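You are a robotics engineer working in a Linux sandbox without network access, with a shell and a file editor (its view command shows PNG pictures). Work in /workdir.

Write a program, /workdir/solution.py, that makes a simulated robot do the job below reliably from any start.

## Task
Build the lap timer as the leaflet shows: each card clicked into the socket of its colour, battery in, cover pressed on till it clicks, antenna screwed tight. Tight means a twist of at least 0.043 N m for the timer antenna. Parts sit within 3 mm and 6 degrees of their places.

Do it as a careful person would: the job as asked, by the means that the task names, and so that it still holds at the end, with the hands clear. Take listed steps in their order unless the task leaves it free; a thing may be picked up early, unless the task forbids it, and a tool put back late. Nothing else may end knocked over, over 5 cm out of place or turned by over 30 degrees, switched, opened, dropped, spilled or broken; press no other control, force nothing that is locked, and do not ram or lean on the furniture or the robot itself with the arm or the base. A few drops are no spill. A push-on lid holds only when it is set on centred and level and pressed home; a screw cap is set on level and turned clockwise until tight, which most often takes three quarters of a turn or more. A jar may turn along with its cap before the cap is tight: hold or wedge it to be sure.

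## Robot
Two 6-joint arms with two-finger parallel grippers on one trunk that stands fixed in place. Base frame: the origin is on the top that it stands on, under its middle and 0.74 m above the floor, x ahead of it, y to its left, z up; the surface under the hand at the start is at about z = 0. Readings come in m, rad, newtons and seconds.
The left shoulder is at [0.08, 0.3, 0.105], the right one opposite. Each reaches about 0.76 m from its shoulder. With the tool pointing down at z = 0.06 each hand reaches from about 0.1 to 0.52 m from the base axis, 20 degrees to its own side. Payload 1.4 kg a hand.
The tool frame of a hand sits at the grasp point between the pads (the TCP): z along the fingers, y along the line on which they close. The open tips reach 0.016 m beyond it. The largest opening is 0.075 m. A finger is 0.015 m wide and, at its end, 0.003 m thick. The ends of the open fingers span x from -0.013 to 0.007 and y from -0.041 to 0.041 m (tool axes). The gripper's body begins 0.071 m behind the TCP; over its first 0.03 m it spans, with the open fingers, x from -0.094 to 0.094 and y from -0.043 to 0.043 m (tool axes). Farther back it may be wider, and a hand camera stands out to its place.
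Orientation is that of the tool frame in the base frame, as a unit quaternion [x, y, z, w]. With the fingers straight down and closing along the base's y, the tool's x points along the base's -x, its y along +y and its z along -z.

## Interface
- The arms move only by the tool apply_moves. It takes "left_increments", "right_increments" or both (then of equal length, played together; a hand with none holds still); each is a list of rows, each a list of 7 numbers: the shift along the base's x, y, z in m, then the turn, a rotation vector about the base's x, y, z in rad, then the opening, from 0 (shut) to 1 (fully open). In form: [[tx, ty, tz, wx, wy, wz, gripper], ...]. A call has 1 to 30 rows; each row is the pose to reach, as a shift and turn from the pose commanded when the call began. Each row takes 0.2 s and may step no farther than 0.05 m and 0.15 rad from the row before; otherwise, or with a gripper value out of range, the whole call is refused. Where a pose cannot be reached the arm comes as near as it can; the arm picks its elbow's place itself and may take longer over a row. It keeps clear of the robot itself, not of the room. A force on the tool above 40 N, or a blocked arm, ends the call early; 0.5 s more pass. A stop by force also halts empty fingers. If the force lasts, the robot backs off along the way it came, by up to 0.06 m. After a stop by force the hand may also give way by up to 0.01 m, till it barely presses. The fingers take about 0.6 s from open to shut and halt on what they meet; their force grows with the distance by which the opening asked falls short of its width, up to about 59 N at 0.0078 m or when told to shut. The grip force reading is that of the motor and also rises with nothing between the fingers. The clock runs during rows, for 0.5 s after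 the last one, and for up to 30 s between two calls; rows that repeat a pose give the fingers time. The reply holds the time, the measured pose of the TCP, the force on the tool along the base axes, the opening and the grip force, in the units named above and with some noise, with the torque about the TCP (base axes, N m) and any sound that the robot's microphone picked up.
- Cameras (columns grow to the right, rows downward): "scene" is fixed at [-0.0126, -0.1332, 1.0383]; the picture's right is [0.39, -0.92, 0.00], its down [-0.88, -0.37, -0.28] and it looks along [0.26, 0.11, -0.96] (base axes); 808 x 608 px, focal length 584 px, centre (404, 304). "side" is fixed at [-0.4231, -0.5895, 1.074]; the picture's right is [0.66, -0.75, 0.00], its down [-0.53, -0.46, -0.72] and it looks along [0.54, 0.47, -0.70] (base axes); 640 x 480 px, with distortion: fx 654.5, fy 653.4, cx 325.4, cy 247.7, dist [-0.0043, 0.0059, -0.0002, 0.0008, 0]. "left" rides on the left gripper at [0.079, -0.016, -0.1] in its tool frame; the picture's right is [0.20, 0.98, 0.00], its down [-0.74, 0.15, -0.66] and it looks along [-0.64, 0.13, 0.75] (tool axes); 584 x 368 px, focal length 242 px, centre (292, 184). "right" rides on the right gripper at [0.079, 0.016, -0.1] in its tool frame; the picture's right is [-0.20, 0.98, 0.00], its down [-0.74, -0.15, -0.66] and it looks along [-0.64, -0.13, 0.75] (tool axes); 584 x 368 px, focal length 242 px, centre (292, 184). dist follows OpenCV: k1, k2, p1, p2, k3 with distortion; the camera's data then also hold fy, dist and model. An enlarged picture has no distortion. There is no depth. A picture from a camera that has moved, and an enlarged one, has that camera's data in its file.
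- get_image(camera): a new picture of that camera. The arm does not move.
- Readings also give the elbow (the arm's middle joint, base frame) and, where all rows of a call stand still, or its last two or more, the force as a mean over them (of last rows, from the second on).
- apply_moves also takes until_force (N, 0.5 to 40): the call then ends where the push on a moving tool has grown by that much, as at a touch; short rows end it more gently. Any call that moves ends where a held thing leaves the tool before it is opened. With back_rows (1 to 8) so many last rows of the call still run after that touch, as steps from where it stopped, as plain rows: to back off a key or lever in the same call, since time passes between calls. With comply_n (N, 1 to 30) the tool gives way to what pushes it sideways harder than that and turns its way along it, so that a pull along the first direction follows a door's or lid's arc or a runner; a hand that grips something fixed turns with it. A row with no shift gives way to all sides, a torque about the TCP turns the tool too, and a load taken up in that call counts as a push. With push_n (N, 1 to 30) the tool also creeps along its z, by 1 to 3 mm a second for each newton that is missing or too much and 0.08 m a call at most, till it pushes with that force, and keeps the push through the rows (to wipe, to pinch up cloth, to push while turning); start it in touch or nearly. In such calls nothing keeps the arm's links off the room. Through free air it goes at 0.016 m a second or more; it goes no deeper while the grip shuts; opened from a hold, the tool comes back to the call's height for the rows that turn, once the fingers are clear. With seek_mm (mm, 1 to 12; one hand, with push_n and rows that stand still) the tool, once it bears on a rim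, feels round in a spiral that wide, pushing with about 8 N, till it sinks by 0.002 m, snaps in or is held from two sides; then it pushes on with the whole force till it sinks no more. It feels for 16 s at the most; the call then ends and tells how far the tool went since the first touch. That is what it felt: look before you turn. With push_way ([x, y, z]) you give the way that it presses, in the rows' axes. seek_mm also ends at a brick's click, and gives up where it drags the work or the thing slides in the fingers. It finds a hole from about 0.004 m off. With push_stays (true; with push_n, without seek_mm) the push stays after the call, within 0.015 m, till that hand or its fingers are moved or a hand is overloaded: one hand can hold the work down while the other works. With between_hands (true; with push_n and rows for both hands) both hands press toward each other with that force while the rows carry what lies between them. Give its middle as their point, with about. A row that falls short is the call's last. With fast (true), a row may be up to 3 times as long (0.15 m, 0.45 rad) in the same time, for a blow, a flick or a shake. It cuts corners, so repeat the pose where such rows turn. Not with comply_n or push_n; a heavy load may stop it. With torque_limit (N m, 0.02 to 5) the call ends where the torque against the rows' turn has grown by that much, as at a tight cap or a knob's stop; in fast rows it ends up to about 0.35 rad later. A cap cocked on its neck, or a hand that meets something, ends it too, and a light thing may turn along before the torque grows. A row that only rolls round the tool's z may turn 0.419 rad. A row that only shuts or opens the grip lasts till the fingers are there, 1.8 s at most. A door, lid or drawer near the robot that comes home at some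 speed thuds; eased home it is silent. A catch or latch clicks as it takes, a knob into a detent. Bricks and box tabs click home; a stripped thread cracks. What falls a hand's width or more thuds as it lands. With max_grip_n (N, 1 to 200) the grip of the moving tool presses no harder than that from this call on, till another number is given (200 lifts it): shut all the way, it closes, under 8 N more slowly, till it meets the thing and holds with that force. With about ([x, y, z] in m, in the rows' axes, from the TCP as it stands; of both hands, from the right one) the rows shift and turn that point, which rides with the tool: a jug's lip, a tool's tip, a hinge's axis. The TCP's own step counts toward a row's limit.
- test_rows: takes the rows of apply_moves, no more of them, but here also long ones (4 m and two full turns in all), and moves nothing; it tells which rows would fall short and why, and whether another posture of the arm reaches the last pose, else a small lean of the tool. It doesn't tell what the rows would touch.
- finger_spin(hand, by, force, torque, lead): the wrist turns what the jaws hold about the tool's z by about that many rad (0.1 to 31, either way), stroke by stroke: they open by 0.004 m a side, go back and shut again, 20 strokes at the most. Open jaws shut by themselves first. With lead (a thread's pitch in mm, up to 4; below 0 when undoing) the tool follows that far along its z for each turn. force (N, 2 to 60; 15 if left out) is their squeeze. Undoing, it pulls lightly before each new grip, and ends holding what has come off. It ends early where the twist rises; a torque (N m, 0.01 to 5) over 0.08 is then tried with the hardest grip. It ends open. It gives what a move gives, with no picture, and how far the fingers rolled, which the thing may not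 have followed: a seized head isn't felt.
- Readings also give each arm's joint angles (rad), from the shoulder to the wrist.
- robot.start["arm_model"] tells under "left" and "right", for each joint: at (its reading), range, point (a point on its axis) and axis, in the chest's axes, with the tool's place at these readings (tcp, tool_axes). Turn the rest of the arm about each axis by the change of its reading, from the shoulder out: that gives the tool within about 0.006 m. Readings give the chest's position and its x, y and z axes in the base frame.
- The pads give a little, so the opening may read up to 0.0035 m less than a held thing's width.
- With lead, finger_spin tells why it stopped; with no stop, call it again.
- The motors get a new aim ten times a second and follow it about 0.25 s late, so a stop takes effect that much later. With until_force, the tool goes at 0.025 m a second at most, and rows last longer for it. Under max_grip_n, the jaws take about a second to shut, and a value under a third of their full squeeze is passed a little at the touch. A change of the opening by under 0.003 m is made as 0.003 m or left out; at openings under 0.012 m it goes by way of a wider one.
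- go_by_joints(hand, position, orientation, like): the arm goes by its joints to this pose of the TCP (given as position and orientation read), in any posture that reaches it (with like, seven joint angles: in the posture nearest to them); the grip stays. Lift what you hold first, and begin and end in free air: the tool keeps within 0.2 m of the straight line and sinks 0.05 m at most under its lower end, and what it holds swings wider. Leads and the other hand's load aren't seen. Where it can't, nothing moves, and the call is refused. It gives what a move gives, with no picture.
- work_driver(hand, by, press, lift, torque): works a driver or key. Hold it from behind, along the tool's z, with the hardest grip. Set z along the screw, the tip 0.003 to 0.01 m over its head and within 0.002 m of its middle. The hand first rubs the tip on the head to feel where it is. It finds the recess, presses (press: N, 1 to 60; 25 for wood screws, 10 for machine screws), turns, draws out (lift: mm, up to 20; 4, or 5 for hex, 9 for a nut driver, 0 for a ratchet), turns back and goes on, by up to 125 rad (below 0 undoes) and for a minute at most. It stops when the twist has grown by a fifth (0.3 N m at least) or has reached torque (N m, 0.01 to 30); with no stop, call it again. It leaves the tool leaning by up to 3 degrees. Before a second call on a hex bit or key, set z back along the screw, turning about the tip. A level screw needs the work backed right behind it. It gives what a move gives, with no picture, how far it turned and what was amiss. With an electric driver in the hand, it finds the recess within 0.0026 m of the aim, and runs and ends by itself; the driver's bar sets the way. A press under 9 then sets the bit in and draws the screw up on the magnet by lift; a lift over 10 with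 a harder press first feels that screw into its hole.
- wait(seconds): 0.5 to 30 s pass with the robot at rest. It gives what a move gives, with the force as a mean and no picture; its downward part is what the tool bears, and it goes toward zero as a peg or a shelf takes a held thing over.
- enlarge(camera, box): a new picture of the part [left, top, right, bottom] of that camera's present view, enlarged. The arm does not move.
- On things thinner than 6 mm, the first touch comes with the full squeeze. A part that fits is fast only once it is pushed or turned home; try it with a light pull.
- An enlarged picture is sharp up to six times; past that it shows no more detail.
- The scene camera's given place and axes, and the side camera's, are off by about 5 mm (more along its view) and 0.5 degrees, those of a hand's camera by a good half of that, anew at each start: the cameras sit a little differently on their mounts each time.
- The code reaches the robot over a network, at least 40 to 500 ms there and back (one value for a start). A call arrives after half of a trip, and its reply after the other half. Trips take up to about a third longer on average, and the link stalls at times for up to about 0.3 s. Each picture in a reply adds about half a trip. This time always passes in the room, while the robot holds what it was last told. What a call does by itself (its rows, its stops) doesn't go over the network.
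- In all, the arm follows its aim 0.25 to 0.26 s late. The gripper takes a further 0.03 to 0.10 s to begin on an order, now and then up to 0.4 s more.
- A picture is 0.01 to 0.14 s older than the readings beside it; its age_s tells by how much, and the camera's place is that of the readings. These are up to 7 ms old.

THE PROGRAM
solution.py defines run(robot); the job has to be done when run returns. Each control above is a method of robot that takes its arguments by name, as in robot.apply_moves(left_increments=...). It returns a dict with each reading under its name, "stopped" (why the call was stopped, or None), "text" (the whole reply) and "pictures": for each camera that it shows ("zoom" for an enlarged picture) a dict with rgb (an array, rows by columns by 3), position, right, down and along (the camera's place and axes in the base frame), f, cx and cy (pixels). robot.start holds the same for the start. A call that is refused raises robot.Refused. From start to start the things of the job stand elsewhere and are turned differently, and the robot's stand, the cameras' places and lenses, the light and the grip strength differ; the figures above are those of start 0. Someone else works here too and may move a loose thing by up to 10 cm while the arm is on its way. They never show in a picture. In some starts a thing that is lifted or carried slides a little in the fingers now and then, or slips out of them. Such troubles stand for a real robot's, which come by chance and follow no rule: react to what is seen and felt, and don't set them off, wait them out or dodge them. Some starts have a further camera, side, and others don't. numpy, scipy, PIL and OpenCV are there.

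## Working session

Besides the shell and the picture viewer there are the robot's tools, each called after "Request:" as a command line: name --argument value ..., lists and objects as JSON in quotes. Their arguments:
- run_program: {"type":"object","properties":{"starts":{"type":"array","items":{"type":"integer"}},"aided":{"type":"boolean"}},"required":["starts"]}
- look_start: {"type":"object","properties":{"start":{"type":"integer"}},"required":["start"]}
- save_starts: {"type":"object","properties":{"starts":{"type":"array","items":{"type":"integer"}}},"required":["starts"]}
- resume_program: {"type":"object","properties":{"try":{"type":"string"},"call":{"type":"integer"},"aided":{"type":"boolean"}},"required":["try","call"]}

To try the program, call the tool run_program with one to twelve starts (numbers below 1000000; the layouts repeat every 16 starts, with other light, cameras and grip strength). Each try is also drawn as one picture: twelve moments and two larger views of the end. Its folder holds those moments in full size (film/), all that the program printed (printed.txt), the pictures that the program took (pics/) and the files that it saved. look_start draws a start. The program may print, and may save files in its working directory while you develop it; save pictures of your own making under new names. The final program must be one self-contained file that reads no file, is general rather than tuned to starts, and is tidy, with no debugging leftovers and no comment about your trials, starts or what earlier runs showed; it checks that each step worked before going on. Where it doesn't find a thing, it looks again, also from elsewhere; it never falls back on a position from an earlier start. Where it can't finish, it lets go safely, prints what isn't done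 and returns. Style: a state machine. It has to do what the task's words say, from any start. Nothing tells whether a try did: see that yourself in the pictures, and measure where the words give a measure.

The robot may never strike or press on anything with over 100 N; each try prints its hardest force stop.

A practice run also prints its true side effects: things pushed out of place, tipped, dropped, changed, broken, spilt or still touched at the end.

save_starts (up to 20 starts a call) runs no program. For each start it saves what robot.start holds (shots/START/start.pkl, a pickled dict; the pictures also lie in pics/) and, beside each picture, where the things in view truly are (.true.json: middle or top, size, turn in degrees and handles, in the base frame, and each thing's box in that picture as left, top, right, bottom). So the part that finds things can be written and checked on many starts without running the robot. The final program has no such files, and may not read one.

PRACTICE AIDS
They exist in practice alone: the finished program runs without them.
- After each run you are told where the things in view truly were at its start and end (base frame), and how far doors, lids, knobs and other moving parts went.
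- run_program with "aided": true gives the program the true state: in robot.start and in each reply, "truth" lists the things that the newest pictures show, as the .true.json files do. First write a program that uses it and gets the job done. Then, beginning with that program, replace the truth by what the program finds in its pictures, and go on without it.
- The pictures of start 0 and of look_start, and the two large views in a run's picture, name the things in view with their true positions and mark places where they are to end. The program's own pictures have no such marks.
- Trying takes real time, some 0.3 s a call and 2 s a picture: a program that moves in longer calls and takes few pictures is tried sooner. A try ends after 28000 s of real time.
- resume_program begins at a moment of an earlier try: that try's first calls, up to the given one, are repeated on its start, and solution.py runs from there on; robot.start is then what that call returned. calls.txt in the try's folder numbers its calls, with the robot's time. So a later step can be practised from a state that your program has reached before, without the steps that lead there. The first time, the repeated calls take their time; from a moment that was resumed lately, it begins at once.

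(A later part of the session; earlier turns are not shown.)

```bash
cd /workdir; cat src/p1*.py src/p2*.py
```

```text
"""Builds the lap timer: five cards, battery, cover and antenna.

Things are found by matching their shapes to the pictures. The cards lie flat, so the right hand picks
each one up by its edges and gives it to the left hand, which fits every part. A part that the proper
hand cannot take where it lies is first laid down elsewhere. Job, at the end, is the state machine.

Poses are 4 x 4 matrices in metres; shapes are written in millimetres.
"""
import contextlib
import copy
import enum
import functools
import itertools
import re
from collections import Counter, namedtuple

import cv2
import numpy as np
from scipy.optimize import least_squares
from scipy.spatial import ConvexHull
from scipy.spatial.transform import Rotation

# ---------------------------------------------------------------------------------------- geometry

MM = 1e-3
DEG = np.pi / 180
X, Y, Z = range(3)


def frame(axes=np.eye(3), origin=(0, 0, 0)):
    pose = np.eye(4)
    pose[:3, :3], pose[:3, 3] = axes, origin
    return pose


def shift(x=0., y=0., z=0.):
    """A translation given in millimetres."""
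    return frame(origin=(x * MM, y * MM, z * MM))


def turn(axis, angle):
    """A rotation about X, Y or Z, or a stack of them for an array of angles."""
    i, j = (axis + 1) % 3, (axis + 2) % 3
    pose = np.tile(np.eye(4), np.shape(angle) + (1, 1))
    pose[..., i, i] = pose[..., j, j] = np.cos(angle)
    pose[..., j, i], pose[..., i, j] = np.sin(angle), -np.sin(angle)
    return pose


def inv(pose):
    return frame(pose[:3, :3].T, -pose[:3, :3].T @ pose[:3, 3])


def carry(pose, points):
    return np.asarray(points) @ np.swapaxes(pose[..., :3, :3], -1, -2) + (
        pose[:3, 3] if pose.ndim == 2 else pose[:, None, :3, 3])


def twist(six):
    """The pose for a shift and a rotation vector."""
    return frame(Rotation.from_rotvec(six[3:]).as_matrix(), six[:3])


def untwist(pose):
    return np.r_[pose[:3, 3], Rotation.from_matrix(pose[:3, :3]).as_rotvec()]


def apart(a, b):
    """Distance and angle between two poses."""
    six = untwist(inv(a) @ b)
    return np.linalg.norm(six[:3]), np.linalg.norm(six[3:])


def blend(a, b, share):
    return a @ twist(share * untwist(inv(a) @ b))


def levelled(pose, height):
    """The pose stood exactly on whichever of its axes is nearest to upright, at the given height."""
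    up = pose[:3, np.abs(pose[Z, :3]).argmax()]
    up = up * np.sign(up[Z])
    axis = np.cross(up, (0, 0, 1))
    lean = Rotation.from_rotvec(axis / np.sinc(np.arccos(min(up[Z], 1)) / np.pi)).as_matrix()
    return frame(lean @ pose[:3, :3], (*pose[:2, 3], height))


def heading(pose, up):
    """The compass direction of a pose that has the given axis upright."""
    axis = pose[:3, Y if up == X else X]
    return np.arctan2(axis[Y], axis[X])


def ramp(value, low, high):
    return np.clip((value - low) / (high - low), 0, 1)


# ------------------------------------------------------------------------------------------ vision

BENCH = np.array([170., 140., 105.])  # every camera is balanced so that the wood has this colour
HUES = {  # paint: hue in degrees, tolerance, least saturation
    'wood': (57, 18, .11), 'red': (-3, 22, .2), 'orange': (45, 24, .28), 'yellow': (80, 17, .27), 'gold': (75, 22, .27),
    'green': (145, 30, .15), 'board': (150, 45, .08), 'blue': (-128, 30, .15), 'purple': (-58, 30, .15)}
NEUTRALS = {  # paint: brightness relative to the wood where it begins and is sure, most saturation
    'black': (.8, .55, .16), 'dark': (.7, .4, 1), 'white': (.6, .95, .135), 'grey': (.4, .6, .105)}

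Fit = namedtuple('Fit', 'pose quality support')


def tints(rgb):
    r, g, b = np.moveaxis(rgb + 8, -1, 0)
    return (r - g) / (r + g), (g - b) / (g + b)


def likeness(rgb, paint):
    """How well balanced colours match a paint, from 0 to 1."""
    u, v = tints(rgb)
    saturation = np.hypot(u, v)
    if paint in NEUTRALS:
        begins, sure, most = NEUTRALS[paint]
        return ramp(rgb.mean(-1) / BENCH.mean(), begins, sure) * ramp(saturation, most + .03, most - .03)
    hue, tolerance, least = HUES[paint]
    off = np.abs((np.arctan2(v, u) / DEG - hue + 180) % 360 - 180)
    return ramp(off, tolerance + 8, tolerance - 4) * ramp(saturation, least - .04, least + .06)


def white_balance(picture):
    """Channel gains for one camera. The wood is the commonest likely tint where its picture shows the bench."""
    rows, columns = np.mgrid[:picture['rgb'].shape[0]:3, :picture['rgb'].shape[1]:3]
    camera = camera_pose(picture)
    rays = np.dstack([columns - picture['cx'], rows - picture['cy'], np.full(rows.shape, picture['f'])]) @ camera[:3, :3].T
    spots = camera[:2, 3] + rays[..., :2] * camera[Z, 3] / np.maximum(-rays[..., Z:], 1)
    rgb = picture['rgb'][::3, ::3][np.all((spots > (.05, -.5)) & (spots < (.47, .5)), -1)].astype(float)
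    rgb = rgb[rgb[:, 1] > 60]
    tint = np.transpose(tints(rgb))
    usual, trials = np.array(tints(BENCH)), tint[::len(tint) // 300 + 1]
    alike = np.linalg.norm(trials[:, None] - tint, axis=-1) < .04
    wood = alike[np.argmax(alike.sum(1) * np.exp(-np.sum((trials - usual) ** 2, 1) / .15 ** 2))]
    return BENCH / np.median(rgb[wood], 0)


class Solid:
    """A convex piece of one paint: the hull of its corners, rounded outward by a radius."""

    def __init__(self, corners, paint, radius=0., outlined=True):
        self.corners, self.paint, self.radius = np.array(corners, float) * MM, paint, radius * MM
        self.pitch = 4 if paint == 'dark' else 1.2
        hull = ConvexHull(self.corners)
        _, first, face = np.unique(hull.equations.round(5), axis=0, return_index=True, return_inverse=True)
        face = face.ravel()
        self.planes = hull.equations[first]
        self.edges = [(*self.corners[np.delete(triangle, k)], self.planes[face[i], :3], self.planes[face[j], :3])
                      for i, (triangle, near) in enumerate(zip(hull.simplices, hull.neighbors))
                      for k, j in enumerate(near) if outlined and j > i and face[i] != face[j]]


def box(x, y, z, paint, radius=0., outlined=True):
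    spans = [(min(span) + radius, max(span) - radius) for span in (x, y, z)]
    return Solid(list(itertools.product(*spans)), paint, radius, outlined)


def lathe(profile, paint, radius=0., x=0., sides=16, outlined=True):
    """A round piece about an upright axis, from (radius, height) pairs."""
    angles = np.arange(sides) * 2 * np.pi / sides
    return Solid([(x + r * np.cos(a), r * np.sin(a), z) for r, z in profile for a in angles], paint, radius, outlined)


class Shape:
    """What a thing looks like. The paint of its first solid is the one that is searched for."""

    def __init__(self, solids):
        self.solids = solids
        self.paints = np.array([solid.paint for solid in solids] + [''])
        self.corners = np.vstack([solid.corners for solid in solids])
        rows = []
        for k, solid in enumerate(solids):
            for a, b, left, right in solid.edges:
                length = np.linalg.norm(b - a)
                count = min(int(length / (solid.pitch * MM)), 24)
                rows += [(*(a + (b - a) * (i + 1) / (count + 1)), *((b - a) / length), *left, *right, solid.radius, k)
                         for i in range(count)]
        rows = np.reshape(rows, (-1, 14))
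        self.points, self.along, self.left, self.right = np.split(rows[:, :12], 4, axis=1)
        self.radius, self.owner = rows[:, 12:13], rows[:, 13].astype(int)

    def cast(self, eye, points, grow=0.):
        """For rays from the eye through points: the solid hit first (or -1) and where (1 is at the point)."""
        rays = points - eye
        first, which = np.full(len(points), np.inf), np.full(len(points), -1)
        for k, solid in enumerate(self.solids):
            slope = rays @ solid.planes[:, :3].T
            gap = .75 * solid.radius + grow - solid.planes[:, 3] - solid.planes[:, :3] @ eye
            cut = gap / np.where(np.abs(slope) < 1e-12, 1e-12, slope)
            enter, leave = np.where(slope < 0, cut, -np.inf).max(1), np.where(slope >= 0, cut, np.inf).min(1)
            hit = (enter < leave) & (enter > 0) & (enter < first)
            first[hit], which[hit] = enter[hit], k
        return which, first

    def outline(self, eye):
        """Points at which one paint ends as seen from the eye: place, tangent, normal and the two paints."""
        rays = self.points - eye
        i = np.nonzero(np.sum(rays * self.left, 1) * np.sum(rays * self.right, 1) < 0)[0]
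        out = np.cross(self.along[i], rays[i])
        out *= (np.sign(np.sum(out * (self.left[i] + self.right[i]), 1)) / np.linalg.norm(out, axis=1))[:, None]
        points = self.points[i] + out * self.radius[i]
        inner = self.cast(eye, points - out * (.5 * MM + .25 * self.radius[i]))[0]
        outer = self.cast(eye, points + out * .6 * MM)[0]
        shown = (inner == self.owner[i]) & (self.paints[inner] != self.paints[outer])
        return [a[shown] for a in (points, self.along[i], out, self.paints[inner], self.paints[outer])]


class View:
    """A picture with its camera's pose. Screens (shape, pose, margin) and balls, both in the camera's frame,
    hide parts of it."""

    def __init__(self, picture, gains, pose, screens=(), balls=np.zeros((0, 4))):
        self.rgb = cv2.GaussianBlur((picture['rgb'] * gains).astype(np.float32), (0, 0), .8)
        self.focal = np.array([picture['f'], picture.get('fy') or picture['f']])
        self.centre = np.array([picture['cx'], picture['cy']])
        self.size = np.array(self.rgb.shape[1::-1])
        self.pose, self.screens, self.balls = pose, list(screens), balls

    def pixel(self, seen):
        """Where points in the camera's frame lie in the picture."""
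        return self.centre + self.focal * seen[..., :2] / np.maximum(seen[..., 2:], MM)

    def shows(self, pixels, border=2):
        return np.all((pixels > border) & (pixels < self.size - border), -1)

    def uncovered(self, seen, others=()):
        """Which points, given in the camera's frame, are in the picture with nothing before them."""
        distance = np.linalg.norm(seen, axis=1, keepdims=True)
        along = seen / distance @ self.balls[:, :3].T
        behind = (along > 0) & (along < distance) & (np.sum(self.balls[:, :3] ** 2, 1) - along ** 2 < self.balls[:, 3] ** 2)
        free = self.shows(self.pixel(seen), 4) & (seen[:, Z] > 20 * MM) & ~behind.any(1)
        for screen, place, margin in self.screens + [(shape, inv(self.pose) @ pose, .5 * MM) for shape, pose in others]:
            free &= screen.cast(inv(place)[:3, 3], carry(inv(place), seen), margin)[1] > 1
        return free

    def colours(self, pixels):
        pixels = np.clip(pixels - .5, -10, 10000).astype(np.float32)
        return cv2.remap(self.rgb, pixels[..., 0], pixels[..., 1], cv2.INTER_LINEAR, borderMode=cv2.BORDER_REPLICATE)


def camera_pose(picture):
    axes = np.array([picture['right'], picture['down'], picture['along']]).T
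    return frame(Rotation.from_matrix(axes).as_matrix(), picture['position'])


def measure_edges(view, shape, pose, reach, others):
    """Looks across the expected outline for the real one. Gives, for each point, how it moves with the
    pose (pixels per twist), how far off it is (pixels), how clear it is, and the pixels per metre."""
    placed = inv(view.pose) @ pose
    points, along, out, inner, outer = shape.outline(inv(placed)[:3, 3])
    seen = carry(placed, points)
    keep = view.uncovered(seen, others)
    if keep.sum() < 6:
        return None
    points, along, out, inner, outer, seen = (a[keep] for a in (points, along, out, inner, outer, seen))
    pixels = view.pixel(seen)
    tangent = view.pixel(carry(placed, points + .1 * MM * along)) - pixels
    tangent /= np.linalg.norm(tangent, axis=1, keepdims=True) + 1e-12
    normal = tangent @ [[0, 1], [-1, 0]]
    normal *= np.sign(np.sum(normal * (view.pixel(carry(placed, points + .1 * MM * out)) - pixels), 1))[:, None]

    scale = view.focal[0] / np.median(seen[:, Z])
    far = int(np.clip(reach * scale, 3, 60))
    steps = np.arange(-far - 3, far + 4)
    lines = pixels[:, None] + normal[:, None] * steps[:, None]
    rgb = np.mean([view.colours(lines + k * tangent[:, None]) for k in (-1.5, 0, 1.5)], 0)
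    contrast = np.linalg.norm(rgb[:, 3:-1] - rgb[:, 1:-3], axis=-1)
    before, after = (rgb[:, :-6] + rgb[:, 1:-5]) / 2, (rgb[:, 6:] + rgb[:, 5:-1]) / 2
    here = contrast[:, 1:-1]
    clear = np.minimum(here / (12 + .12 * before.mean(-1)), 1) * view.shows(lines[:, 3:-3])
    clear *= (here >= contrast[:, :-2]) & (here > contrast[:, 2:])
    for paint in set(inner):
        k = inner == paint
        if paint == 'dark':
            clear[k] *= ramp(before[k].sum(-1) / (after[k].sum(-1) + 1), .9, .7)
        else:
            clear[k] *= likeness(before[k], paint) * (1 - .85 * likeness(after[k], paint))
    for paint in set(outer) - {''}:
        k = outer == paint
        clear[k] *= .4 + .6 * likeness(after[k], paint)
    i, j = np.arange(len(points)), np.argmax(clear * np.exp(-.5 * (steps[3:-3] / far) ** 2) * (1 + here / 200), 1)
    a, b, c = (contrast[i, j + k] for k in range(3))
    off = steps[3:-3][j] + np.clip(.5 * (a - c) / np.minimum(a - 2 * b + c, -1e-6), -.5, .5)

    pull = np.c_[normal, -np.sum(normal * seen[:, :2], 1) / seen[:, Z]] * view.focal[0] / seen[:, 2:] @ placed[:3, :3]
    return np.c_[pull, np.cross(points, pull)], off, clear[i, j], np.full(len(off), scale)


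def converge(views, shape, guess, pose, freedom, reach, others):
    """Moves a shape from a pose until its outline matches the views, looking less far in each round."""
    for far in np.r_[np.geomspace(reach, .8, 7), .8]:
        found = [measure_edges(view, shape, pose, far * MM, others) for view in views]
        if not any(found):
            return Fit(guess, 0., 0)
        slope, off, clear, scale = (np.concatenate(a) for a in zip(*filter(None, found)))
        drift, step = untwist(inv(guess) @ pose), np.zeros(6)
        for width in np.geomspace(max(.7 * far, .2), .2, 6):
            noise = np.maximum(.7, width * MM * scale)
            weight = clear / (1 + ((off - slope @ step) / noise) ** 2) ** 2 / (2 * noise) ** 2
            step = np.linalg.solve(slope.T @ (slope * weight[:, None]) + np.diag(freedom ** -2),
                                   slope.T @ (weight * off) - drift / freedom ** 2)
        pose = pose @ twist(step)
    good = (clear > .15) & (np.abs(off - slope @ step) < np.maximum(1.2, .35 * MM * scale))
    return Fit(pose, good.mean(), int(good.sum()))


def fit(views, shape, guess, doubt, reach=6, others=(), enough=.85):
    """The pose in which a shape matches the views. The doubt about the guess is along and about its own
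    axes (mm, degrees), and others may hide the shape. A poor match is tried again from around the guess."""
    freedom = np.array(doubt) * np.repeat([MM, DEG], 3)
    best = converge(views, shape, guess, guess, freedom, reach, others)
    for factor, axis in itertools.product((1, -1, 2, -2), np.nonzero(np.array(doubt) >= 3)[0]):
        if best.quality > enough:
            break
        trial = converge(views, shape, guess, guess @ twist(factor * freedom * np.eye(6)[axis]), freedom, reach, others)
        if trial.quality > best.quality + .06 and trial.support > best.support:
            best = trial
    return best


def grid(half, cell):
    xs, ys = np.meshgrid(*(np.arange(-round(h / cell), round(h / cell) + 1) * cell for h in half))
    return np.stack([xs, ys, 0 * xs], -1)


def match_tile(view, shape, centre, half, attitudes, cell):
    """Slides the shape over a level patch. Gives for each place its best score, attitude and position."""
    eye = view.pose[:3, 3] - centre

    def shadow(points):
        return (eye + (points - eye) * eye[Z] / np.maximum(eye[Z] - points[:, Z:], 20 * MM))[:, :2]

    rim = max(round(6 * MM / cell), 3)
    extent = np.max([np.abs(shadow(carry(attitude, shape.corners))).max(0) for attitude in attitudes], 0)
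    columns, rows = (np.minimum(extent, .4) / cell).astype(int) + rim + 2
    area = grid(half + cell * np.array([columns, rows]), cell) + centre
    seen = carry(inv(view.pose), area)
    rgb, shown = view.colours(view.pixel(seen)), view.shows(view.pixel(seen)) & (seen[..., Z] > 20 * MM)
    paints = list(dict.fromkeys(shape.paints[:-1]))
    maps = [(likeness(rgb, paint) * shown).astype(np.float32) for paint in paints + ['wood']]
    if maps[0].sum() < 10:
        return None

    def share(evidence, mask):
        return cv2.matchTemplate(evidence, (mask / max(mask.sum(), 1)).astype(np.float32), cv2.TM_CCORR)

    scores = []
    for attitude in attitudes:
        stencil = np.zeros((2 * rows + 1, 2 * columns + 1), np.uint8)
        for solid in sorted(shape.solids, key=lambda solid: attitude[Z, :3] @ solid.corners.mean(0)):
            hull = cv2.convexHull((16 * (shadow(carry(attitude, solid.corners)) / cell + (columns, rows))).astype(np.int32))
            cv2.fillConvexPoly(stencil, hull, 1 + paints.index(solid.paint), shift=4)
        around = cv2.dilate(stencil, np.ones((2 * rim + 1,) * 2)).astype(bool) & ~cv2.dilate(stencil, None).astype(bool)
        score = share(maps[0], stencil == 1) * (1 - share(maps[0], around)) * (.2 + .8 * share(maps[-1], around))
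        others = [k for k in range(1, len(paints)) if np.any(stencil == k + 1)]
        if others:
            score *= .3 + .7 * np.mean([share(maps[k], stencil == k + 1) for k in others], 0)
        scores.append(score)
    return np.max(scores, 0).ravel(), np.argmax(scores, 0).ravel(), area[rows:-rows, columns:-columns].reshape(-1, 3)


def search(view, shape, region, height, attitudes, cell, keep=1, spacing=15 * MM):
    """The best (score, pose) pairs for a shape whose origin lies at a height within a region (low, high)."""
    low, high = np.array(region, float)
    depth = max(np.abs(carry(attitude, shape.corners)[:, Z]).max() for attitude in attitudes)
    counts = np.ceil((high - low) / max(3 * cell * (view.pose[Z, 3] - height) / depth, .1)).astype(int)
    half = (high - low) / counts / 2
    centres = [np.r_[low + half * (2 * np.array(k) + 1), height] for k in np.ndindex(*counts)]
    tiles = list(filter(None, (match_tile(view, shape, centre, half, attitudes, cell) for centre in centres)))
    if not tiles:
        return []
    scores, chosen, places = (np.concatenate(a) for a in zip(*tiles))
    found = []
    while len(found) < keep and scores.max() > .04:
        best = scores.argmax()
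        found.append((scores[best], frame(origin=places[best]) @ attitudes[chosen[best]]))
        scores[np.linalg.norm(places - places[best], axis=1) < spacing] = 0
    return found
```

```bash
cd /workdir; cat src/p3*.py
```

```text
# ------------------------------------------------------------------------------------------ things

CARD_COLOURS = ('red', 'yellow', 'green', 'blue', 'white')
SOCKET_TOP = 20.6
STUD_X = -109.5
NUT_Z, NUT_WIDTH = -34.5, 12.4  # of the antenna
LEAFLET_LEAN = .42


def socket_x(colour):
    return -66.8 + 26 * CARD_COLOURS.index(colour)


def half_width(colour):
    return 18.5 if colour == 'white' else 15


def walls(x, y, z, thickness, paint, radius):
    """Four walls round the opening x by y."""
    long = (x[0] - thickness, x[1] + thickness)
    return [box(*spans, z, paint, radius) for spans in (
        (long, (y, y + thickness)), (long, (-y, -y - thickness)),
        ((x[0], long[0]), (-y, y)), ((x[1], long[1]), (-y, y)))]


def timer_shape():
    """The fixed base. Its x runs from the antenna's stud to the battery bay."""
    solids = [box((-130.4, 130.4), (-37.8, 37.8), (0, 4), 'grey', .3),
              box((-84.8, 103.1), (-22.1, 22.1), (4, 11), 'board', outlined=False),
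              box((-121.8, -89.6), (-15.8, 15.8), (4, 7.3), 'black', .5),
              box((107.8, 121.8), (-15.8, 15.8), (4, 7.3), 'black', .5),
              lathe([(7.7, 7.8), (7.7, 17.4)], 'black', .5, STUD_X),
              lathe([(5, 17.9), (5, 21)], 'gold', x=STUD_X, outlined=False),
              lathe([(3, 21), (3, 26)], 'gold', x=STUD_X, outlined=False)]
    solids += walls((-84.8, 103.1), 22.1, (4, 16.5), 4.8, 'black', .8)
    solids += walls((-84.8, 103.1), 22.1, (11, SOCKET_TOP), 1.7, 'black', .3)
    for colour in CARD_COLOURS:
        x, y = socket_x(colour), half_width(colour) + .1
        solids.append(box((x - 5.1, x + 5.1), (-y, y), (11, SOCKET_TOP), colour, .5))
    for end, inward in ((52.2, 1), (99.1, -1)):
        solids.append(box((end, end - 2 * inward), (-14.6, 14.6), (11, 19.7), 'black', .2))
        solids += [box((end, end + 12 * inward), (12.6 * s, 14.6 * s), (11, 19.7), 'black', .2) for s in (1, -1)]
    return Shape(solids)


def rig_shape():
    """The thrust rig of the next job: a yellow guard over a dark plate."""
    ring = [(66 * np.cos(a), 66 * np.sin(a)) for a in np.arange(17) * np.pi / 8]
    bars = [Solid([(x * k, y * k, z) for x, y in pair for k in (.94, 1.05) for z in (2, 8)], 'yellow', outlined=False)
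            for pair in zip(ring, ring[1:])]
    return Shape(bars + [box((-72, 72), (-104, 104), (-100, -94), 'black', outlined=False)])


def yaws(step, span=360):
    return [turn(Z, angle * DEG) for angle in np.arange(0, span, step)]


class Thing:
    """Something on the bench. Blocks are boxes (x, y, z spans) that the hands must keep out of; it rests
    in one of the attitudes with its origin at the height."""

    def __init__(self, name, shape, blocks, attitudes=(), height=0, cell=0):
        self.name, self.shape, self.attitudes = name, shape, attitudes
        self.blocks, self.height, self.cell = np.array(blocks, float) * MM, height * MM, cell * MM
        self.low, self.high = self.blocks[:, :, 0].min(0), self.blocks[:, :, 1].max(0)
        self.pose, self.last_seen = None, np.array([.25, 0, 0])
        self.tumbled, self.fitted, self.fallen = [], False, False

    def lose(self, near, fallen=True):
        """Forgets where it is, except that it should be near a pose."""
        self.pose, self.last_seen, self.fallen = None, np.r_[near[:2, 3], 0], self.fallen or fallen

    def bulk(self):
        return Shape([box(*spans, 'black', outlined=False) for spans in self.blocks / MM])

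    @property
    def stances(self):
        """The groups of attitudes in which to look for it."""
        return [self.attitudes] + (self.tumbled if self.fallen else [])


# A part without a chamfer goes in corner first: the corner dips to a depth, starting so far inward of its place,
# and slides beyond that place (mm), while the part leans along and across (degrees).
Tuck = namedtuple('Tuck', 'depth inward beyond along across')


class Part(Thing):
    """A thing to be fitted. Seats are its equally good final poses on the timer, which it first touches when
    it is engage mm short of them. The fingertips reach bite mm below its top; squeeze and push are in newtons.
    Takings are the left tool's poses, the plainest first, on a part that it takes from the right hand. Tumbled
    are the groups of attitudes that it may have after a fall."""

    def __init__(self, kind, *thing, seats, engage, bite, squeeze, push, tuck=None, takings=(), tumbled=()):
        super().__init__(*thing)
        self.kind, self.seats, self.engage, self.bite = kind, seats, engage, bite
        self.squeeze, self.push, self.tuck, self.takings, self.tumbled = squeeze, push, tuck, takings, list(tumbled)


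def make_card(colour):
    """The card's x points to its connector and its z out of a labelled face."""
    y, label = half_width(colour), 'black' if colour == 'white' else 'grey'
    shape = Shape([box((-13.5, 13.5), (-y, y), (-5.5, 5.5), colour, 1.3),
                   box((-3.5, 10.4), (4 - y, y - 4), (5.3, 5.7), label),
                   box((-3.5, 10.4), (4 - y, y - 4), (-5.3, -5.7), label),
                   box((13.5, 20.9), (3 - y, y - 3), (-2, 2), 'green' if colour != 'green' else 'gold', outlined=False)])
    blocks = [((-13.5, 13.5), (-y, y), (-5.5, 5.5)), ((13.5, 20.9), (3 - y, y - 3), (-2, 2))]
    leans = [(X, (90,)), (Y, (90, -90)), (X, (30, 60, -30, -60)), (Y, (30, 60, -30, -60))]
    return Part('card', f'{colour} card', shape, blocks, yaws(15), 5.5, 2, engage=7.4, bite=9.5, squeeze=30, push=20,
                seats=[shift(socket_x(colour), 0, SOCKET_TOP + 13.5) @ turn(Y, 90 * DEG)],
                takings=[shift(-6.5, -1) @ turn(Y, 90 * DEG) @ turn(Z, -90 * DEG) @ turn(Y, tilt * DEG) @ shift(z=-7)
                         for tilt in (0, 8, 14, 20)],
                tumbled=[[shift(z=8) @ yaw @ turn(axis, angle * DEG) for yaw in yaws(20) for angle in angles]
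                         for axis, angles in leans])


def make_battery():
    shape = Shape([box((-23, 23), (-12, 12), (-11, 11), 'purple', 2),
                   box((-7, 7), (-12.2, 12.2), (-11.2, 11.2), 'white', 0)])
    return Part('battery', 'battery', shape, [((-23, 23), (-12, 12), (-11, 11))], yaws(15, 180), 11, 2.5,
                engage=8.7, bite=11, squeeze=35, push=12, tuck=Tuck(6, 4.5, -5, 7, 11),
                seats=[shift(75.65, 0, 22) @ yaw for yaw in yaws(180)])


def make_cover():
    vents = [box((x - 1.5, x + 1.5), (-16, 16), (18.3, 18.7), 'dark') for k in range(6) for x in (51.5 + 7 * k, -51.5 - 7 * k)]
    shape = Shape([box((-99, 99), (-27, 27), (-18.5, 18.5), 'orange', 1)] + vents)
    return Part('cover', 'cover', shape, [((-99, 99), (-27, 27), (-18.5, 18.5))], yaws(5, 180), 18.5, 4,
                engage=4.1, bite=22, squeeze=30, push=22, tuck=Tuck(3.5, -2, 3.5, 1.2, 3.5),
                seats=[shift(9.1, 0, 35) @ yaw for yaw in yaws(180)])


def make_antenna():
    shape = Shape([lathe([(2.55, 19), (8.3, 25)], 'black'), lathe([(5.8, 24.5), (5.8, 38.5)], 'black', 2.5),
                   lathe([(2.55, -26), (2.55, 19)], 'black'),
                   lathe([(6.2, -40.5), (6.2, -28.5)], 'gold', .5), lathe([(6, -28), (3, -25)], 'gold')])
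    return Part('antenna', 'antenna', shape, [((-8.3, 8.3), (-8.3, 8.3), (-41, 41))], [np.eye(4)], 45, 1.5,
                engage=6, bite=17, squeeze=25, push=3, seats=[shift(STUD_X, 0, 61) @ yaw for yaw in yaws(20)],
                takings=[shift(z=40) @ turn(Y, 180 * DEG) @ turn(Z, -90 * DEG)],
                tumbled=[[shift(z=-37.7) @ yaw @ turn(Y, -88 * DEG) for yaw in yaws(6)]])


def make_timer():
    blocks = [((-130.4, 130.4), (-37.8, 37.8), (-2, 4)), ((-122, 122), (-15.8, 15.8), (4, 7.3)),
              ((-89.6, 107.8), (-26.9, 26.9), (4, SOCKET_TOP)), ((STUD_X - 8.2, STUD_X + 8.2), (-8.2, 8.2), (4, 26))]
    return Thing('timer', timer_shape(), blocks, yaws(5, 180), 2, 5)


def make_holder():
    blocks = [((-112, 112), (-26, 26), (0, 4)), ((-100, 100), (-19, 19), (4, 13))]
    return Thing('holder', Shape([box((-112.3, 112.3), (-25.7, 25.7), (0, 4), 'grey', .5)]), blocks, yaws(5, 180), 0, 5)


def make_rig():
    blocks = [((-74, 74), (-106, 106), (-100, -70)), ((-70, 70), (-94, 94), (-70, 24))]
    return Thing('thrust rig', rig_shape(), blocks, [np.eye(4)], 100, 4)


def make_leaflet():
    """A sheet that leans back from its foot."""
    blocks = [((LEAFLET_LEAN * z - 4, 200), (-222, 222), (z, z + 55)) for z in range(0, 275, 55)]
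    return Thing('leaflet', None, blocks, [turn(Z, angle * DEG) for angle in range(-9, 10, 2)])


def make_stand():
    """The robot's camera pole, and the feet of its arms with the room that it keeps round them."""
    blocks = [((-x, x), (-y, y), (0, top)) for x, y, top in ((52, 28, 60), (28, 52, 60), (44, 44, 130))]
    blocks += [((-30 - .37 * z, 55 - .37 * z), (-30, 30), (z, z + 80)) for z in range(130, 600, 80)]
    blocks += [(x, (y - half, y + half), (0, top)) for y in (300, -300)
               for x, half, top in (((22, 108), 104, 6), ((36, 90), 112, 60), ((15, 105), 50, 62))]
    stand = Thing('stand', None, blocks)
    stand.pose = np.eye(4)
    return stand


def make_fence():
    """Room for whatever may stand, as yet unseen, on the bench to the right of its origin."""
    return Thing('fence', None, [((130, 700), (-700, 0), (0, 130)), ((410, 700), (-700, 0), (130, 275))])


def finger_solids(width):
    """Both fingers in the tool frame, for an opening in metres."""
    levels = [(14.7, -5.3, 7.5, 0, 3), (-10, -24.3, 8.3, 0, 6.4), (-40, -53, 9.2, 2.5, 17.5), (-68, -88, 11, 4, 30)]
    solids = []
    for side in (1, -1):
        rings = [[(x, side * (width / 2 / MM + y), z) for x, y in ((back, inner), (front, inner), (front - 1, outer), (back / 2, outer))]
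                 for z, back, front, inner, outer in levels]
        solids += [Solid(rings[k] + rings[k + 1], 'black', outlined=k < 2) for k in range(3)]
    return solids


def hand_shape(width):
    return Shape(finger_solids(width) + [box((-90, 8), (-55, 55), (-200, -68), 'black', outlined=False)])
```

```bash
cd /workdir; cat src/p4*.py
```

```text
# -------------------------------------------------------------------------------------------- arms

LIMITS = np.array([(-2.583, 3.019), (-1.536, 2.059), (.035, 3.054), (-1.536, 1.536), (.035, 3.107), (-2.059, 2.059)])
STICTION = np.array([4, 10, 9, 4, 6, 6]) * 1e-3  # how far each joint trails its aim, rad
REST = np.array([-.8, -.6, 1.9, 1.2, 1.57, 0])
FULL_OPENING = 75 * MM
ELBOW_ROOM = 32 * MM  # the robot keeps its arms about this far apart by itself
TIPS = 16  # mm from the tool's origin to the fingertips


class Trouble(Exception):
    """A step did not work out."""


class Blocked(Trouble):
    """A hand met something before it got where it should."""


@functools.lru_cache(64)
def hand_balls(width, sign):
    """Balls (x, y, z, radius) that fill the hand, in the tool frame."""
    balls = [(x, y * max(25, width / 2 / MM + 8), -86, 22) for x in (-75, -45, -15) for y in (-1, 0, 1)]
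    balls += [(-44, 0, -125, 38), (-44, 0, -170, 38),
              (92, -16 * sign, -106, 22), (55, -10 * sign, -108, 14), (22, -5 * sign, -108, 14)]
    for z in (14.5, 11, 7, 3, -1, -5, -10, -16, -24, -34, -50):
        back, front, thick = (np.interp(z, (-68, -40, -10, 14.5), edge)
                              for edge in ((-88, -53, -24.3, -6), (11, 9.2, 8.3, 7.5), (28, 17, 6.4, 3)))
        balls += [(x, side * (width / MM + thick) / 2, z, thick / 2) for side in (1, -1)
                  for x in np.linspace(back + thick / 2, front - thick / 2, 4)]
    return np.array(balls) * MM


def surface(thing):
    """Points all over a thing's blocks, in its own frame."""
    return np.array([point for spans in thing.blocks for point in itertools.product(
        *(np.linspace(*span, 2 + int(np.ptp(span) / (20 * MM))) for span in spans))])


def gaps_to_things(balls, things):
    """How near the balls come to each of the things, up to 0.1 m."""
    gaps, balls = [], balls.reshape(-1, 4)
    for thing in things:
        local, low, high = carry(inv(thing.pose), balls[:, :3]), thing.blocks[..., 0], thing.blocks[..., 1]
        near = np.all((local > thing.low - .1) & (local < thing.high + .1), 1)
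        outside = np.maximum(low[:, None] - local[near], local[near] - high[:, None])
        gaps.append(np.min(np.linalg.norm(np.maximum(outside, 0), axis=-1) + np.minimum(outside.max(-1), 0) - balls[near, 3], initial=.1))
    return gaps


def as_balls(points):
    return np.pad(points, ((0, 0), (0, 1)))


def gap_between(these, those):
    """The least gap between two sets of balls, posture by posture."""
    a, b = these[..., :3], np.swapaxes(those[..., :3], 1, 2)
    squares = np.sum(a ** 2, 2, keepdims=True) - 2 * a @ b + np.sum(b ** 2, 1, keepdims=True)
    return (np.sqrt(np.maximum(squares, 0)) - these[..., 3:] - those[:, None, :, 3]).min()


class Arm:
    """One arm. Joint angles are in terms of its readings. Poses are true ones, through the joints' offsets and
    a correction: that of its stand, or one that its camera has found for the place where the hand is at work."""

    def __init__(self, robot, side, things):
        self.robot, self.side, self.things = robot, side, things
        self.sign = 1 if side == 'left' else -1
        self.other, self.rng = None, np.random.default_rng(0)
        self.offsets, self.stand, self.correction = np.zeros(6), np.eye(4), np.eye(4)
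        self.held, self.in_hand, self.held_width = None, None, 0
        self.read(robot.start)
        self.mount = inv(self.forward(self.joints)) @ camera_pose(robot.start['pictures'][side])
        self.aim, self.opening, self.adrift, self.heard = self.joints, FULL_OPENING, True, ''

    # Kinematics

    def links(self, q):
        q = np.moveaxis(q, -1, 0)
        upper = shift(60, 300 * self.sign, 105) @ turn(Z, -self.sign * q[0]) @ shift(20) @ turn(Y, q[1])
        fore = upper @ shift(z=264) @ turn(Y, q[2])
        wrist = fore @ shift(-60, 0, 245) @ turn(Y, q[3])
        cuff = wrist @ shift(z=73.9) @ turn(X, -self.sign * (q[4] - np.pi / 2))
        return upper, fore, wrist, cuff @ turn(Z, -self.sign * q[5]) @ shift(44, 0, 166.3)

    def forward(self, q):
        return self.links(q)[-1]

    def inverse(self, pose):
        cuff = pose[:3, 3] - pose[:3, :3] @ (44 * MM, 0, 166.3 * MM) - (.06, .3 * self.sign, .105)
        swing = np.arctan2(cuff[Y], cuff[X])
        axes = turn(Z, -swing) @ pose
        pitch, yaw = np.arctan2(axes[X, Z], axes[Z, Z]) % (2 * np.pi), np.arcsin(np.clip(-axes[Y, Z], -1, 1))
        axes = turn(X, -yaw) @ turn(Y, -pitch) @ axes
        out, up = np.hypot(*cuff[:2]) - .02 - .0739 * np.sin(pitch), cuff[Z] - .0739 * np.cos(pitch)
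        upper, fore = .264, np.hypot(.06, .245)
        cosine = (out ** 2 + up ** 2 - upper ** 2 - fore ** 2) / (2 * upper * fore)
        bend = np.arccos(np.clip(cosine, -1, 1))
        shoulder = np.arctan2(out, up) - np.arctan2(fore * np.sin(bend), upper + fore * np.cos(bend))
        elbow = bend + np.arctan2(.06, .245) if cosine < .97 else np.nan
        return np.array([-self.sign * swing, shoulder, elbow, pitch - shoulder - elbow,
                         np.pi / 2 - self.sign * yaw, -self.sign * np.arctan2(axes[Y, X], axes[X, X])])

    def solve(self, poses, spare=.05):
        """Joint angles for true poses, or None if one is out of reach."""
        found = []
        for pose in poses:
            found.append(self.inverse(inv(self.correction) @ pose) - self.offsets)
            if not self.spare(found[-1]) >= spare:
                return None
        return np.array(found)

    @staticmethod
    def spare(q):
        return np.minimum(q - LIMITS[:, 0], LIMITS[:, 1] - q).min()

    @property
    def tool(self):
        return self.correction @ self.forward(self.joints + self.offsets)

    # Keeping clear

    def balls(self, qs, opening=None):
        """Balls (x, y, z, radius), for each posture, that fill the hand with its load, the forearm and the upper arm."""
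        upper, fore, wrist, tool = self.correction @ np.array(self.links(np.atleast_2d(qs) + self.offsets))
        hand = hand_balls(opening or self.opening or self.width, self.sign)
        if self.held:
            hand = np.vstack([hand, as_balls(carry(self.in_hand, surface(self.held)))])
        groups = ([(tool, hand)],
                  [(wrist, [(0, 0, z, .046) for z in (0, .04, .074)]),
                   (fore, [(0, 0, 0, .055)] + [(-.06, 0, z, .042) for z in (.04, .09, .14, .19)])],
                  [(upper, [(0, 0, 0, .05)] + [(-.02, 0, z, .046) for z in (.05, .09, .13, .17, .21)])])
        return [np.concatenate([np.dstack([carry(link, np.array(balls)[:, :3]), np.tile(np.array(balls)[:, 3], (len(link), 1))])
                                for link, balls in group], 1) for group in groups]

    def gaps(self, qs, opening=None, ignore=(), alone=False):
        """The least gaps, over some postures, to each thing, the bench, the arm itself and the other arm, which
        is at rest if this one works alone. The bench counts as deeper than it is, the other arm as thicker."""
        hand, forearm, upper_arm = self.balls(qs, opening)
        balls = np.hstack([hand, forearm])
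        things = [thing for thing in self.things
                  if thing.pose is not None and thing not in (self.held, self.other.held, *ignore)]
        to_other = gap_between(balls, np.hstack(self.other.balls(REST if alone else self.other.joints))) - ELBOW_ROOM
        return np.r_[gaps_to_things(balls, things), (balls[..., Z] - balls[..., 3]).min() + 4 * MM, gap_between(hand, upper_arm), to_other]

    def clearance(self, qs, **options):
        return self.gaps(qs, **options).min()

    def spaced(self, way, step, angle=.12):
        """Postures along a chain of them, at most a step and an angle of the tool apart."""
        postures = []
        for a, b in zip(way, way[1:]):
            shares = np.linspace(0, 1, 25)
            tools = self.forward(a + shares[:, None] * (b - a))
            lengths = np.linalg.norm(np.diff(tools[:, :3, 3], axis=0), axis=1) / step
            angles = np.linalg.norm(np.diff(tools[:, :3, :3], axis=0), axis=(1, 2)) / np.sqrt(2) / angle
            effort = np.r_[0, np.cumsum(np.max([lengths, angles, np.full(24, np.abs(b - a).max() / 24 / .15)], 0) + 1e-6)]
            marks = np.linspace(0, effort[-1], int(effort[-1]) + 2)[1:]
            postures += list(a + np.interp(marks, effort, shares)[:, None] * (b - a))
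        return np.array(postures)

    def route(self, goal):
        """A chain of postures to the goal that keeps clear of everything known."""
        start, rng = self.joints, self.rng
        at_ends = self.gaps([start, goal]) - MM
        need = np.minimum(at_ends, np.r_[np.full(len(at_ends) - 3, 20), 45, 10, 20] * MM)
        if np.any(self.gaps(goal) < np.r_[np.zeros(len(need) - 1), -ELBOW_ROOM] + MM):
            raise Trouble(f'the {self.side} hand has no room where it should go')
        for attempt in range(600):
            shares = [[]] + [[.5], [.05], [.95], [.1, .9], [.3, .7]] * 120
            spread = .05 + attempt / 900
            bias = np.array([0, -1, 0, 0, 0, 0]) * spread
            stops = [np.clip(start + share * (goal - start) + bias + rng.normal(0, spread, 6) * (.7, .6, .6, .6, .4, .4),
                             LIMITS[:, 0] + .05, LIMITS[:, 1] - .05) for share in shares[attempt]]
            way = [start, *stops, goal]
            if all(np.all(self.gaps(self.spaced(way, *fineness)) >= need) for fineness in ((.06, .5), (.01, .1))):
                return way
        raise Trouble(f'there is no free way for the {self.side} hand')

    # Moving

    def read(self, reply):
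        self.reply = reply
        pose = frame(Rotation.from_quat(reply[f'{self.side}_orientation']).as_matrix(), reply[f'{self.side}_position'])
        self.joints, self.width = self.inverse(pose), reply[f'{self.side}_width']

    def take(self, reply, freely=True):
        """Takes in a reply, and tells why the arm stopped early, if it did. Unless it ran freely, its aim is no
        longer known exactly."""
        self.read(reply)
        self.heard += ''.join(line for line in reply['text'].splitlines() if line.startswith('heard'))
        stopped = reply['stopped'] or ('out of reach' if 'out of reach' in reply['text'] else None)
        if stopped or not freely:
            self.aim, self.adrift = self.joints, True
        if self.held and self.opening == 0 and self.width < min(self.held_width - 5 * MM, self.held_width / 2):
            part, self.held = self.held, None
            part.lose(self.tool)
            raise Trouble(f'the {part.name} slipped from the {self.side} hand')
        return stopped

    def rows(self, qs, opening):
        origin = self.forward(self.aim)
        return {f'{self.side}_increments': [
            [*(pose[:3, 3] - origin[:3, 3]).tolist(), *Rotation.from_matrix(pose[:3, :3] @ origin[:3, :3].T).as_rotvec().tolist(),
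             float(min(opening / FULL_OPENING, 1))] for pose in self.forward(np.array(qs))]}

    def meets_body(self, qs, opening):
        """Whether the robot would refuse any of these postures for being too near its own body."""
        lead_up = list(self.spaced([self.aim, qs[0]], .15, .5)[:-1])
        text = self.robot.test_rows(**self.rows(lead_up + list(qs), opening))['text']
        short = re.search(r'short: row ([\d, ]+)\(.*body', text)
        return bool(short) and int(short[1].split()[-1]) > len(lead_up)

    def play(self, qs, **options):
        """Runs through postures as rows. Tells why it stopped early, if it did."""
        for first in range(0, len(qs), 30):
            batch = qs[first:first + 30]
            reply = self.robot.apply_moves(**self.rows(batch, self.opening), **options)
            self.aim = batch[-1]
            stopped = self.take(reply, freely='push_n' not in options)
            if stopped:
                return stopped
        return None

    def grip(self, opening, **options):
        self.opening = opening
        self.play([self.aim] * (7 if opening == 0 else 2), **options)

    def push(self, force, rows=10, **options):
        """Bears straight down."""
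        self.play([self.aim] * rows, push_n=force, push_way=[0, 0, -1], **options)

    def ease_off(self):
        """Takes a push off, which would otherwise drive the hand on as it lets go."""
        self.push(1, rows=6)
        self.regain_aim()

    def regain_aim(self):
        """Makes the aim known again by sending the arm to where it is."""
        q = np.clip(self.joints, LIMITS[:, 0] + .02, LIMITS[:, 1] - .02)
        pose = self.forward(q)
        with contextlib.suppress(self.robot.Refused):
            if self.adrift:
                self.take(self.robot.go_by_joints(hand=self.side, position=pose[:3, 3].tolist(), like=np.insert(q, 2, 0).tolist(),
                                                  orientation=Rotation.from_matrix(pose[:3, :3]).as_quat().tolist()))
                self.aim, self.adrift = q, False

    def travel(self, goal):
        """Goes to a posture through free air."""
        for _ in range(3):
            self.regain_aim()
            stopped = self.play(self.spaced([self.aim] + self.route(goal)[1:], .025 if self.held else .04))
            if stopped not in (None, 'out of reach'):
                raise Trouble(f'the {self.side} arm was stopped: {stopped}')
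            if np.abs(self.joints - goal).max() < .05:
                return
            self.adrift = True
        raise Trouble(f'the {self.side} arm did not get where it should')

    def rest(self, swing=REST[0]):
        """Folds up out of the way."""
        goal = np.r_[swing, REST[1:]]
        if np.abs(self.joints - goal).max() > .05:
            self.travel(goal)
        self.correction = self.stand

    def line(self, start, target, step):
        distance, angle = apart(start, target)
        count = int(max(distance, .1 * angle) / step) + 1
        qs = self.solve([blend(start, target, k / count) for k in range(1, count + 1)], spare=.005)
        if qs is None:
            raise Trouble(f'the {self.side} hand cannot reach')
        return qs

    def glide(self, *targets, step=8 * MM, boldness=.7):
        """Goes straight from pose to pose, each joint's aim running ahead by what its friction holds back."""
        joints, aims = self.joints, [self.aim]
        for start, target in zip((self.tool, *targets), targets):
            qs = self.line(start, target, step)
            way, lead, joints = qs[-1] - joints, aims[-1] - joints, qs[-1]
            wanted = np.sign(way) * np.clip(lead * np.sign(way), boldness * STICTION, 2 * STICTION)
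            qs = np.where(np.abs(way) > .0015, qs + wanted, qs - way + .3 * np.clip(lead, -STICTION, STICTION))
            aims += [*self.spaced([aims[-1], qs[0]], .04), *qs[1:]]
        return self.play(aims[1:])

    def settle(self, target, tolerance=MM, point=np.eye(4)):
        """Glides, less boldly each time, until the readings put a point of the tool within the tolerance."""
        for boldness in np.geomspace(.7, .15, 8):
            distance, angle = apart(self.tool @ point, target @ point)
            if distance < tolerance and angle < tolerance / (60 * MM):
                return
            stopped = self.glide(target, boldness=boldness)
            if stopped not in (None, 'out of reach'):
                raise Trouble(f'the {self.side} hand was stopped: {stopped}')
            tolerance *= 1.08
        if apart(self.tool, target)[0] > 4 * MM:
            raise Blocked(f'the {self.side} hand is blocked')
```

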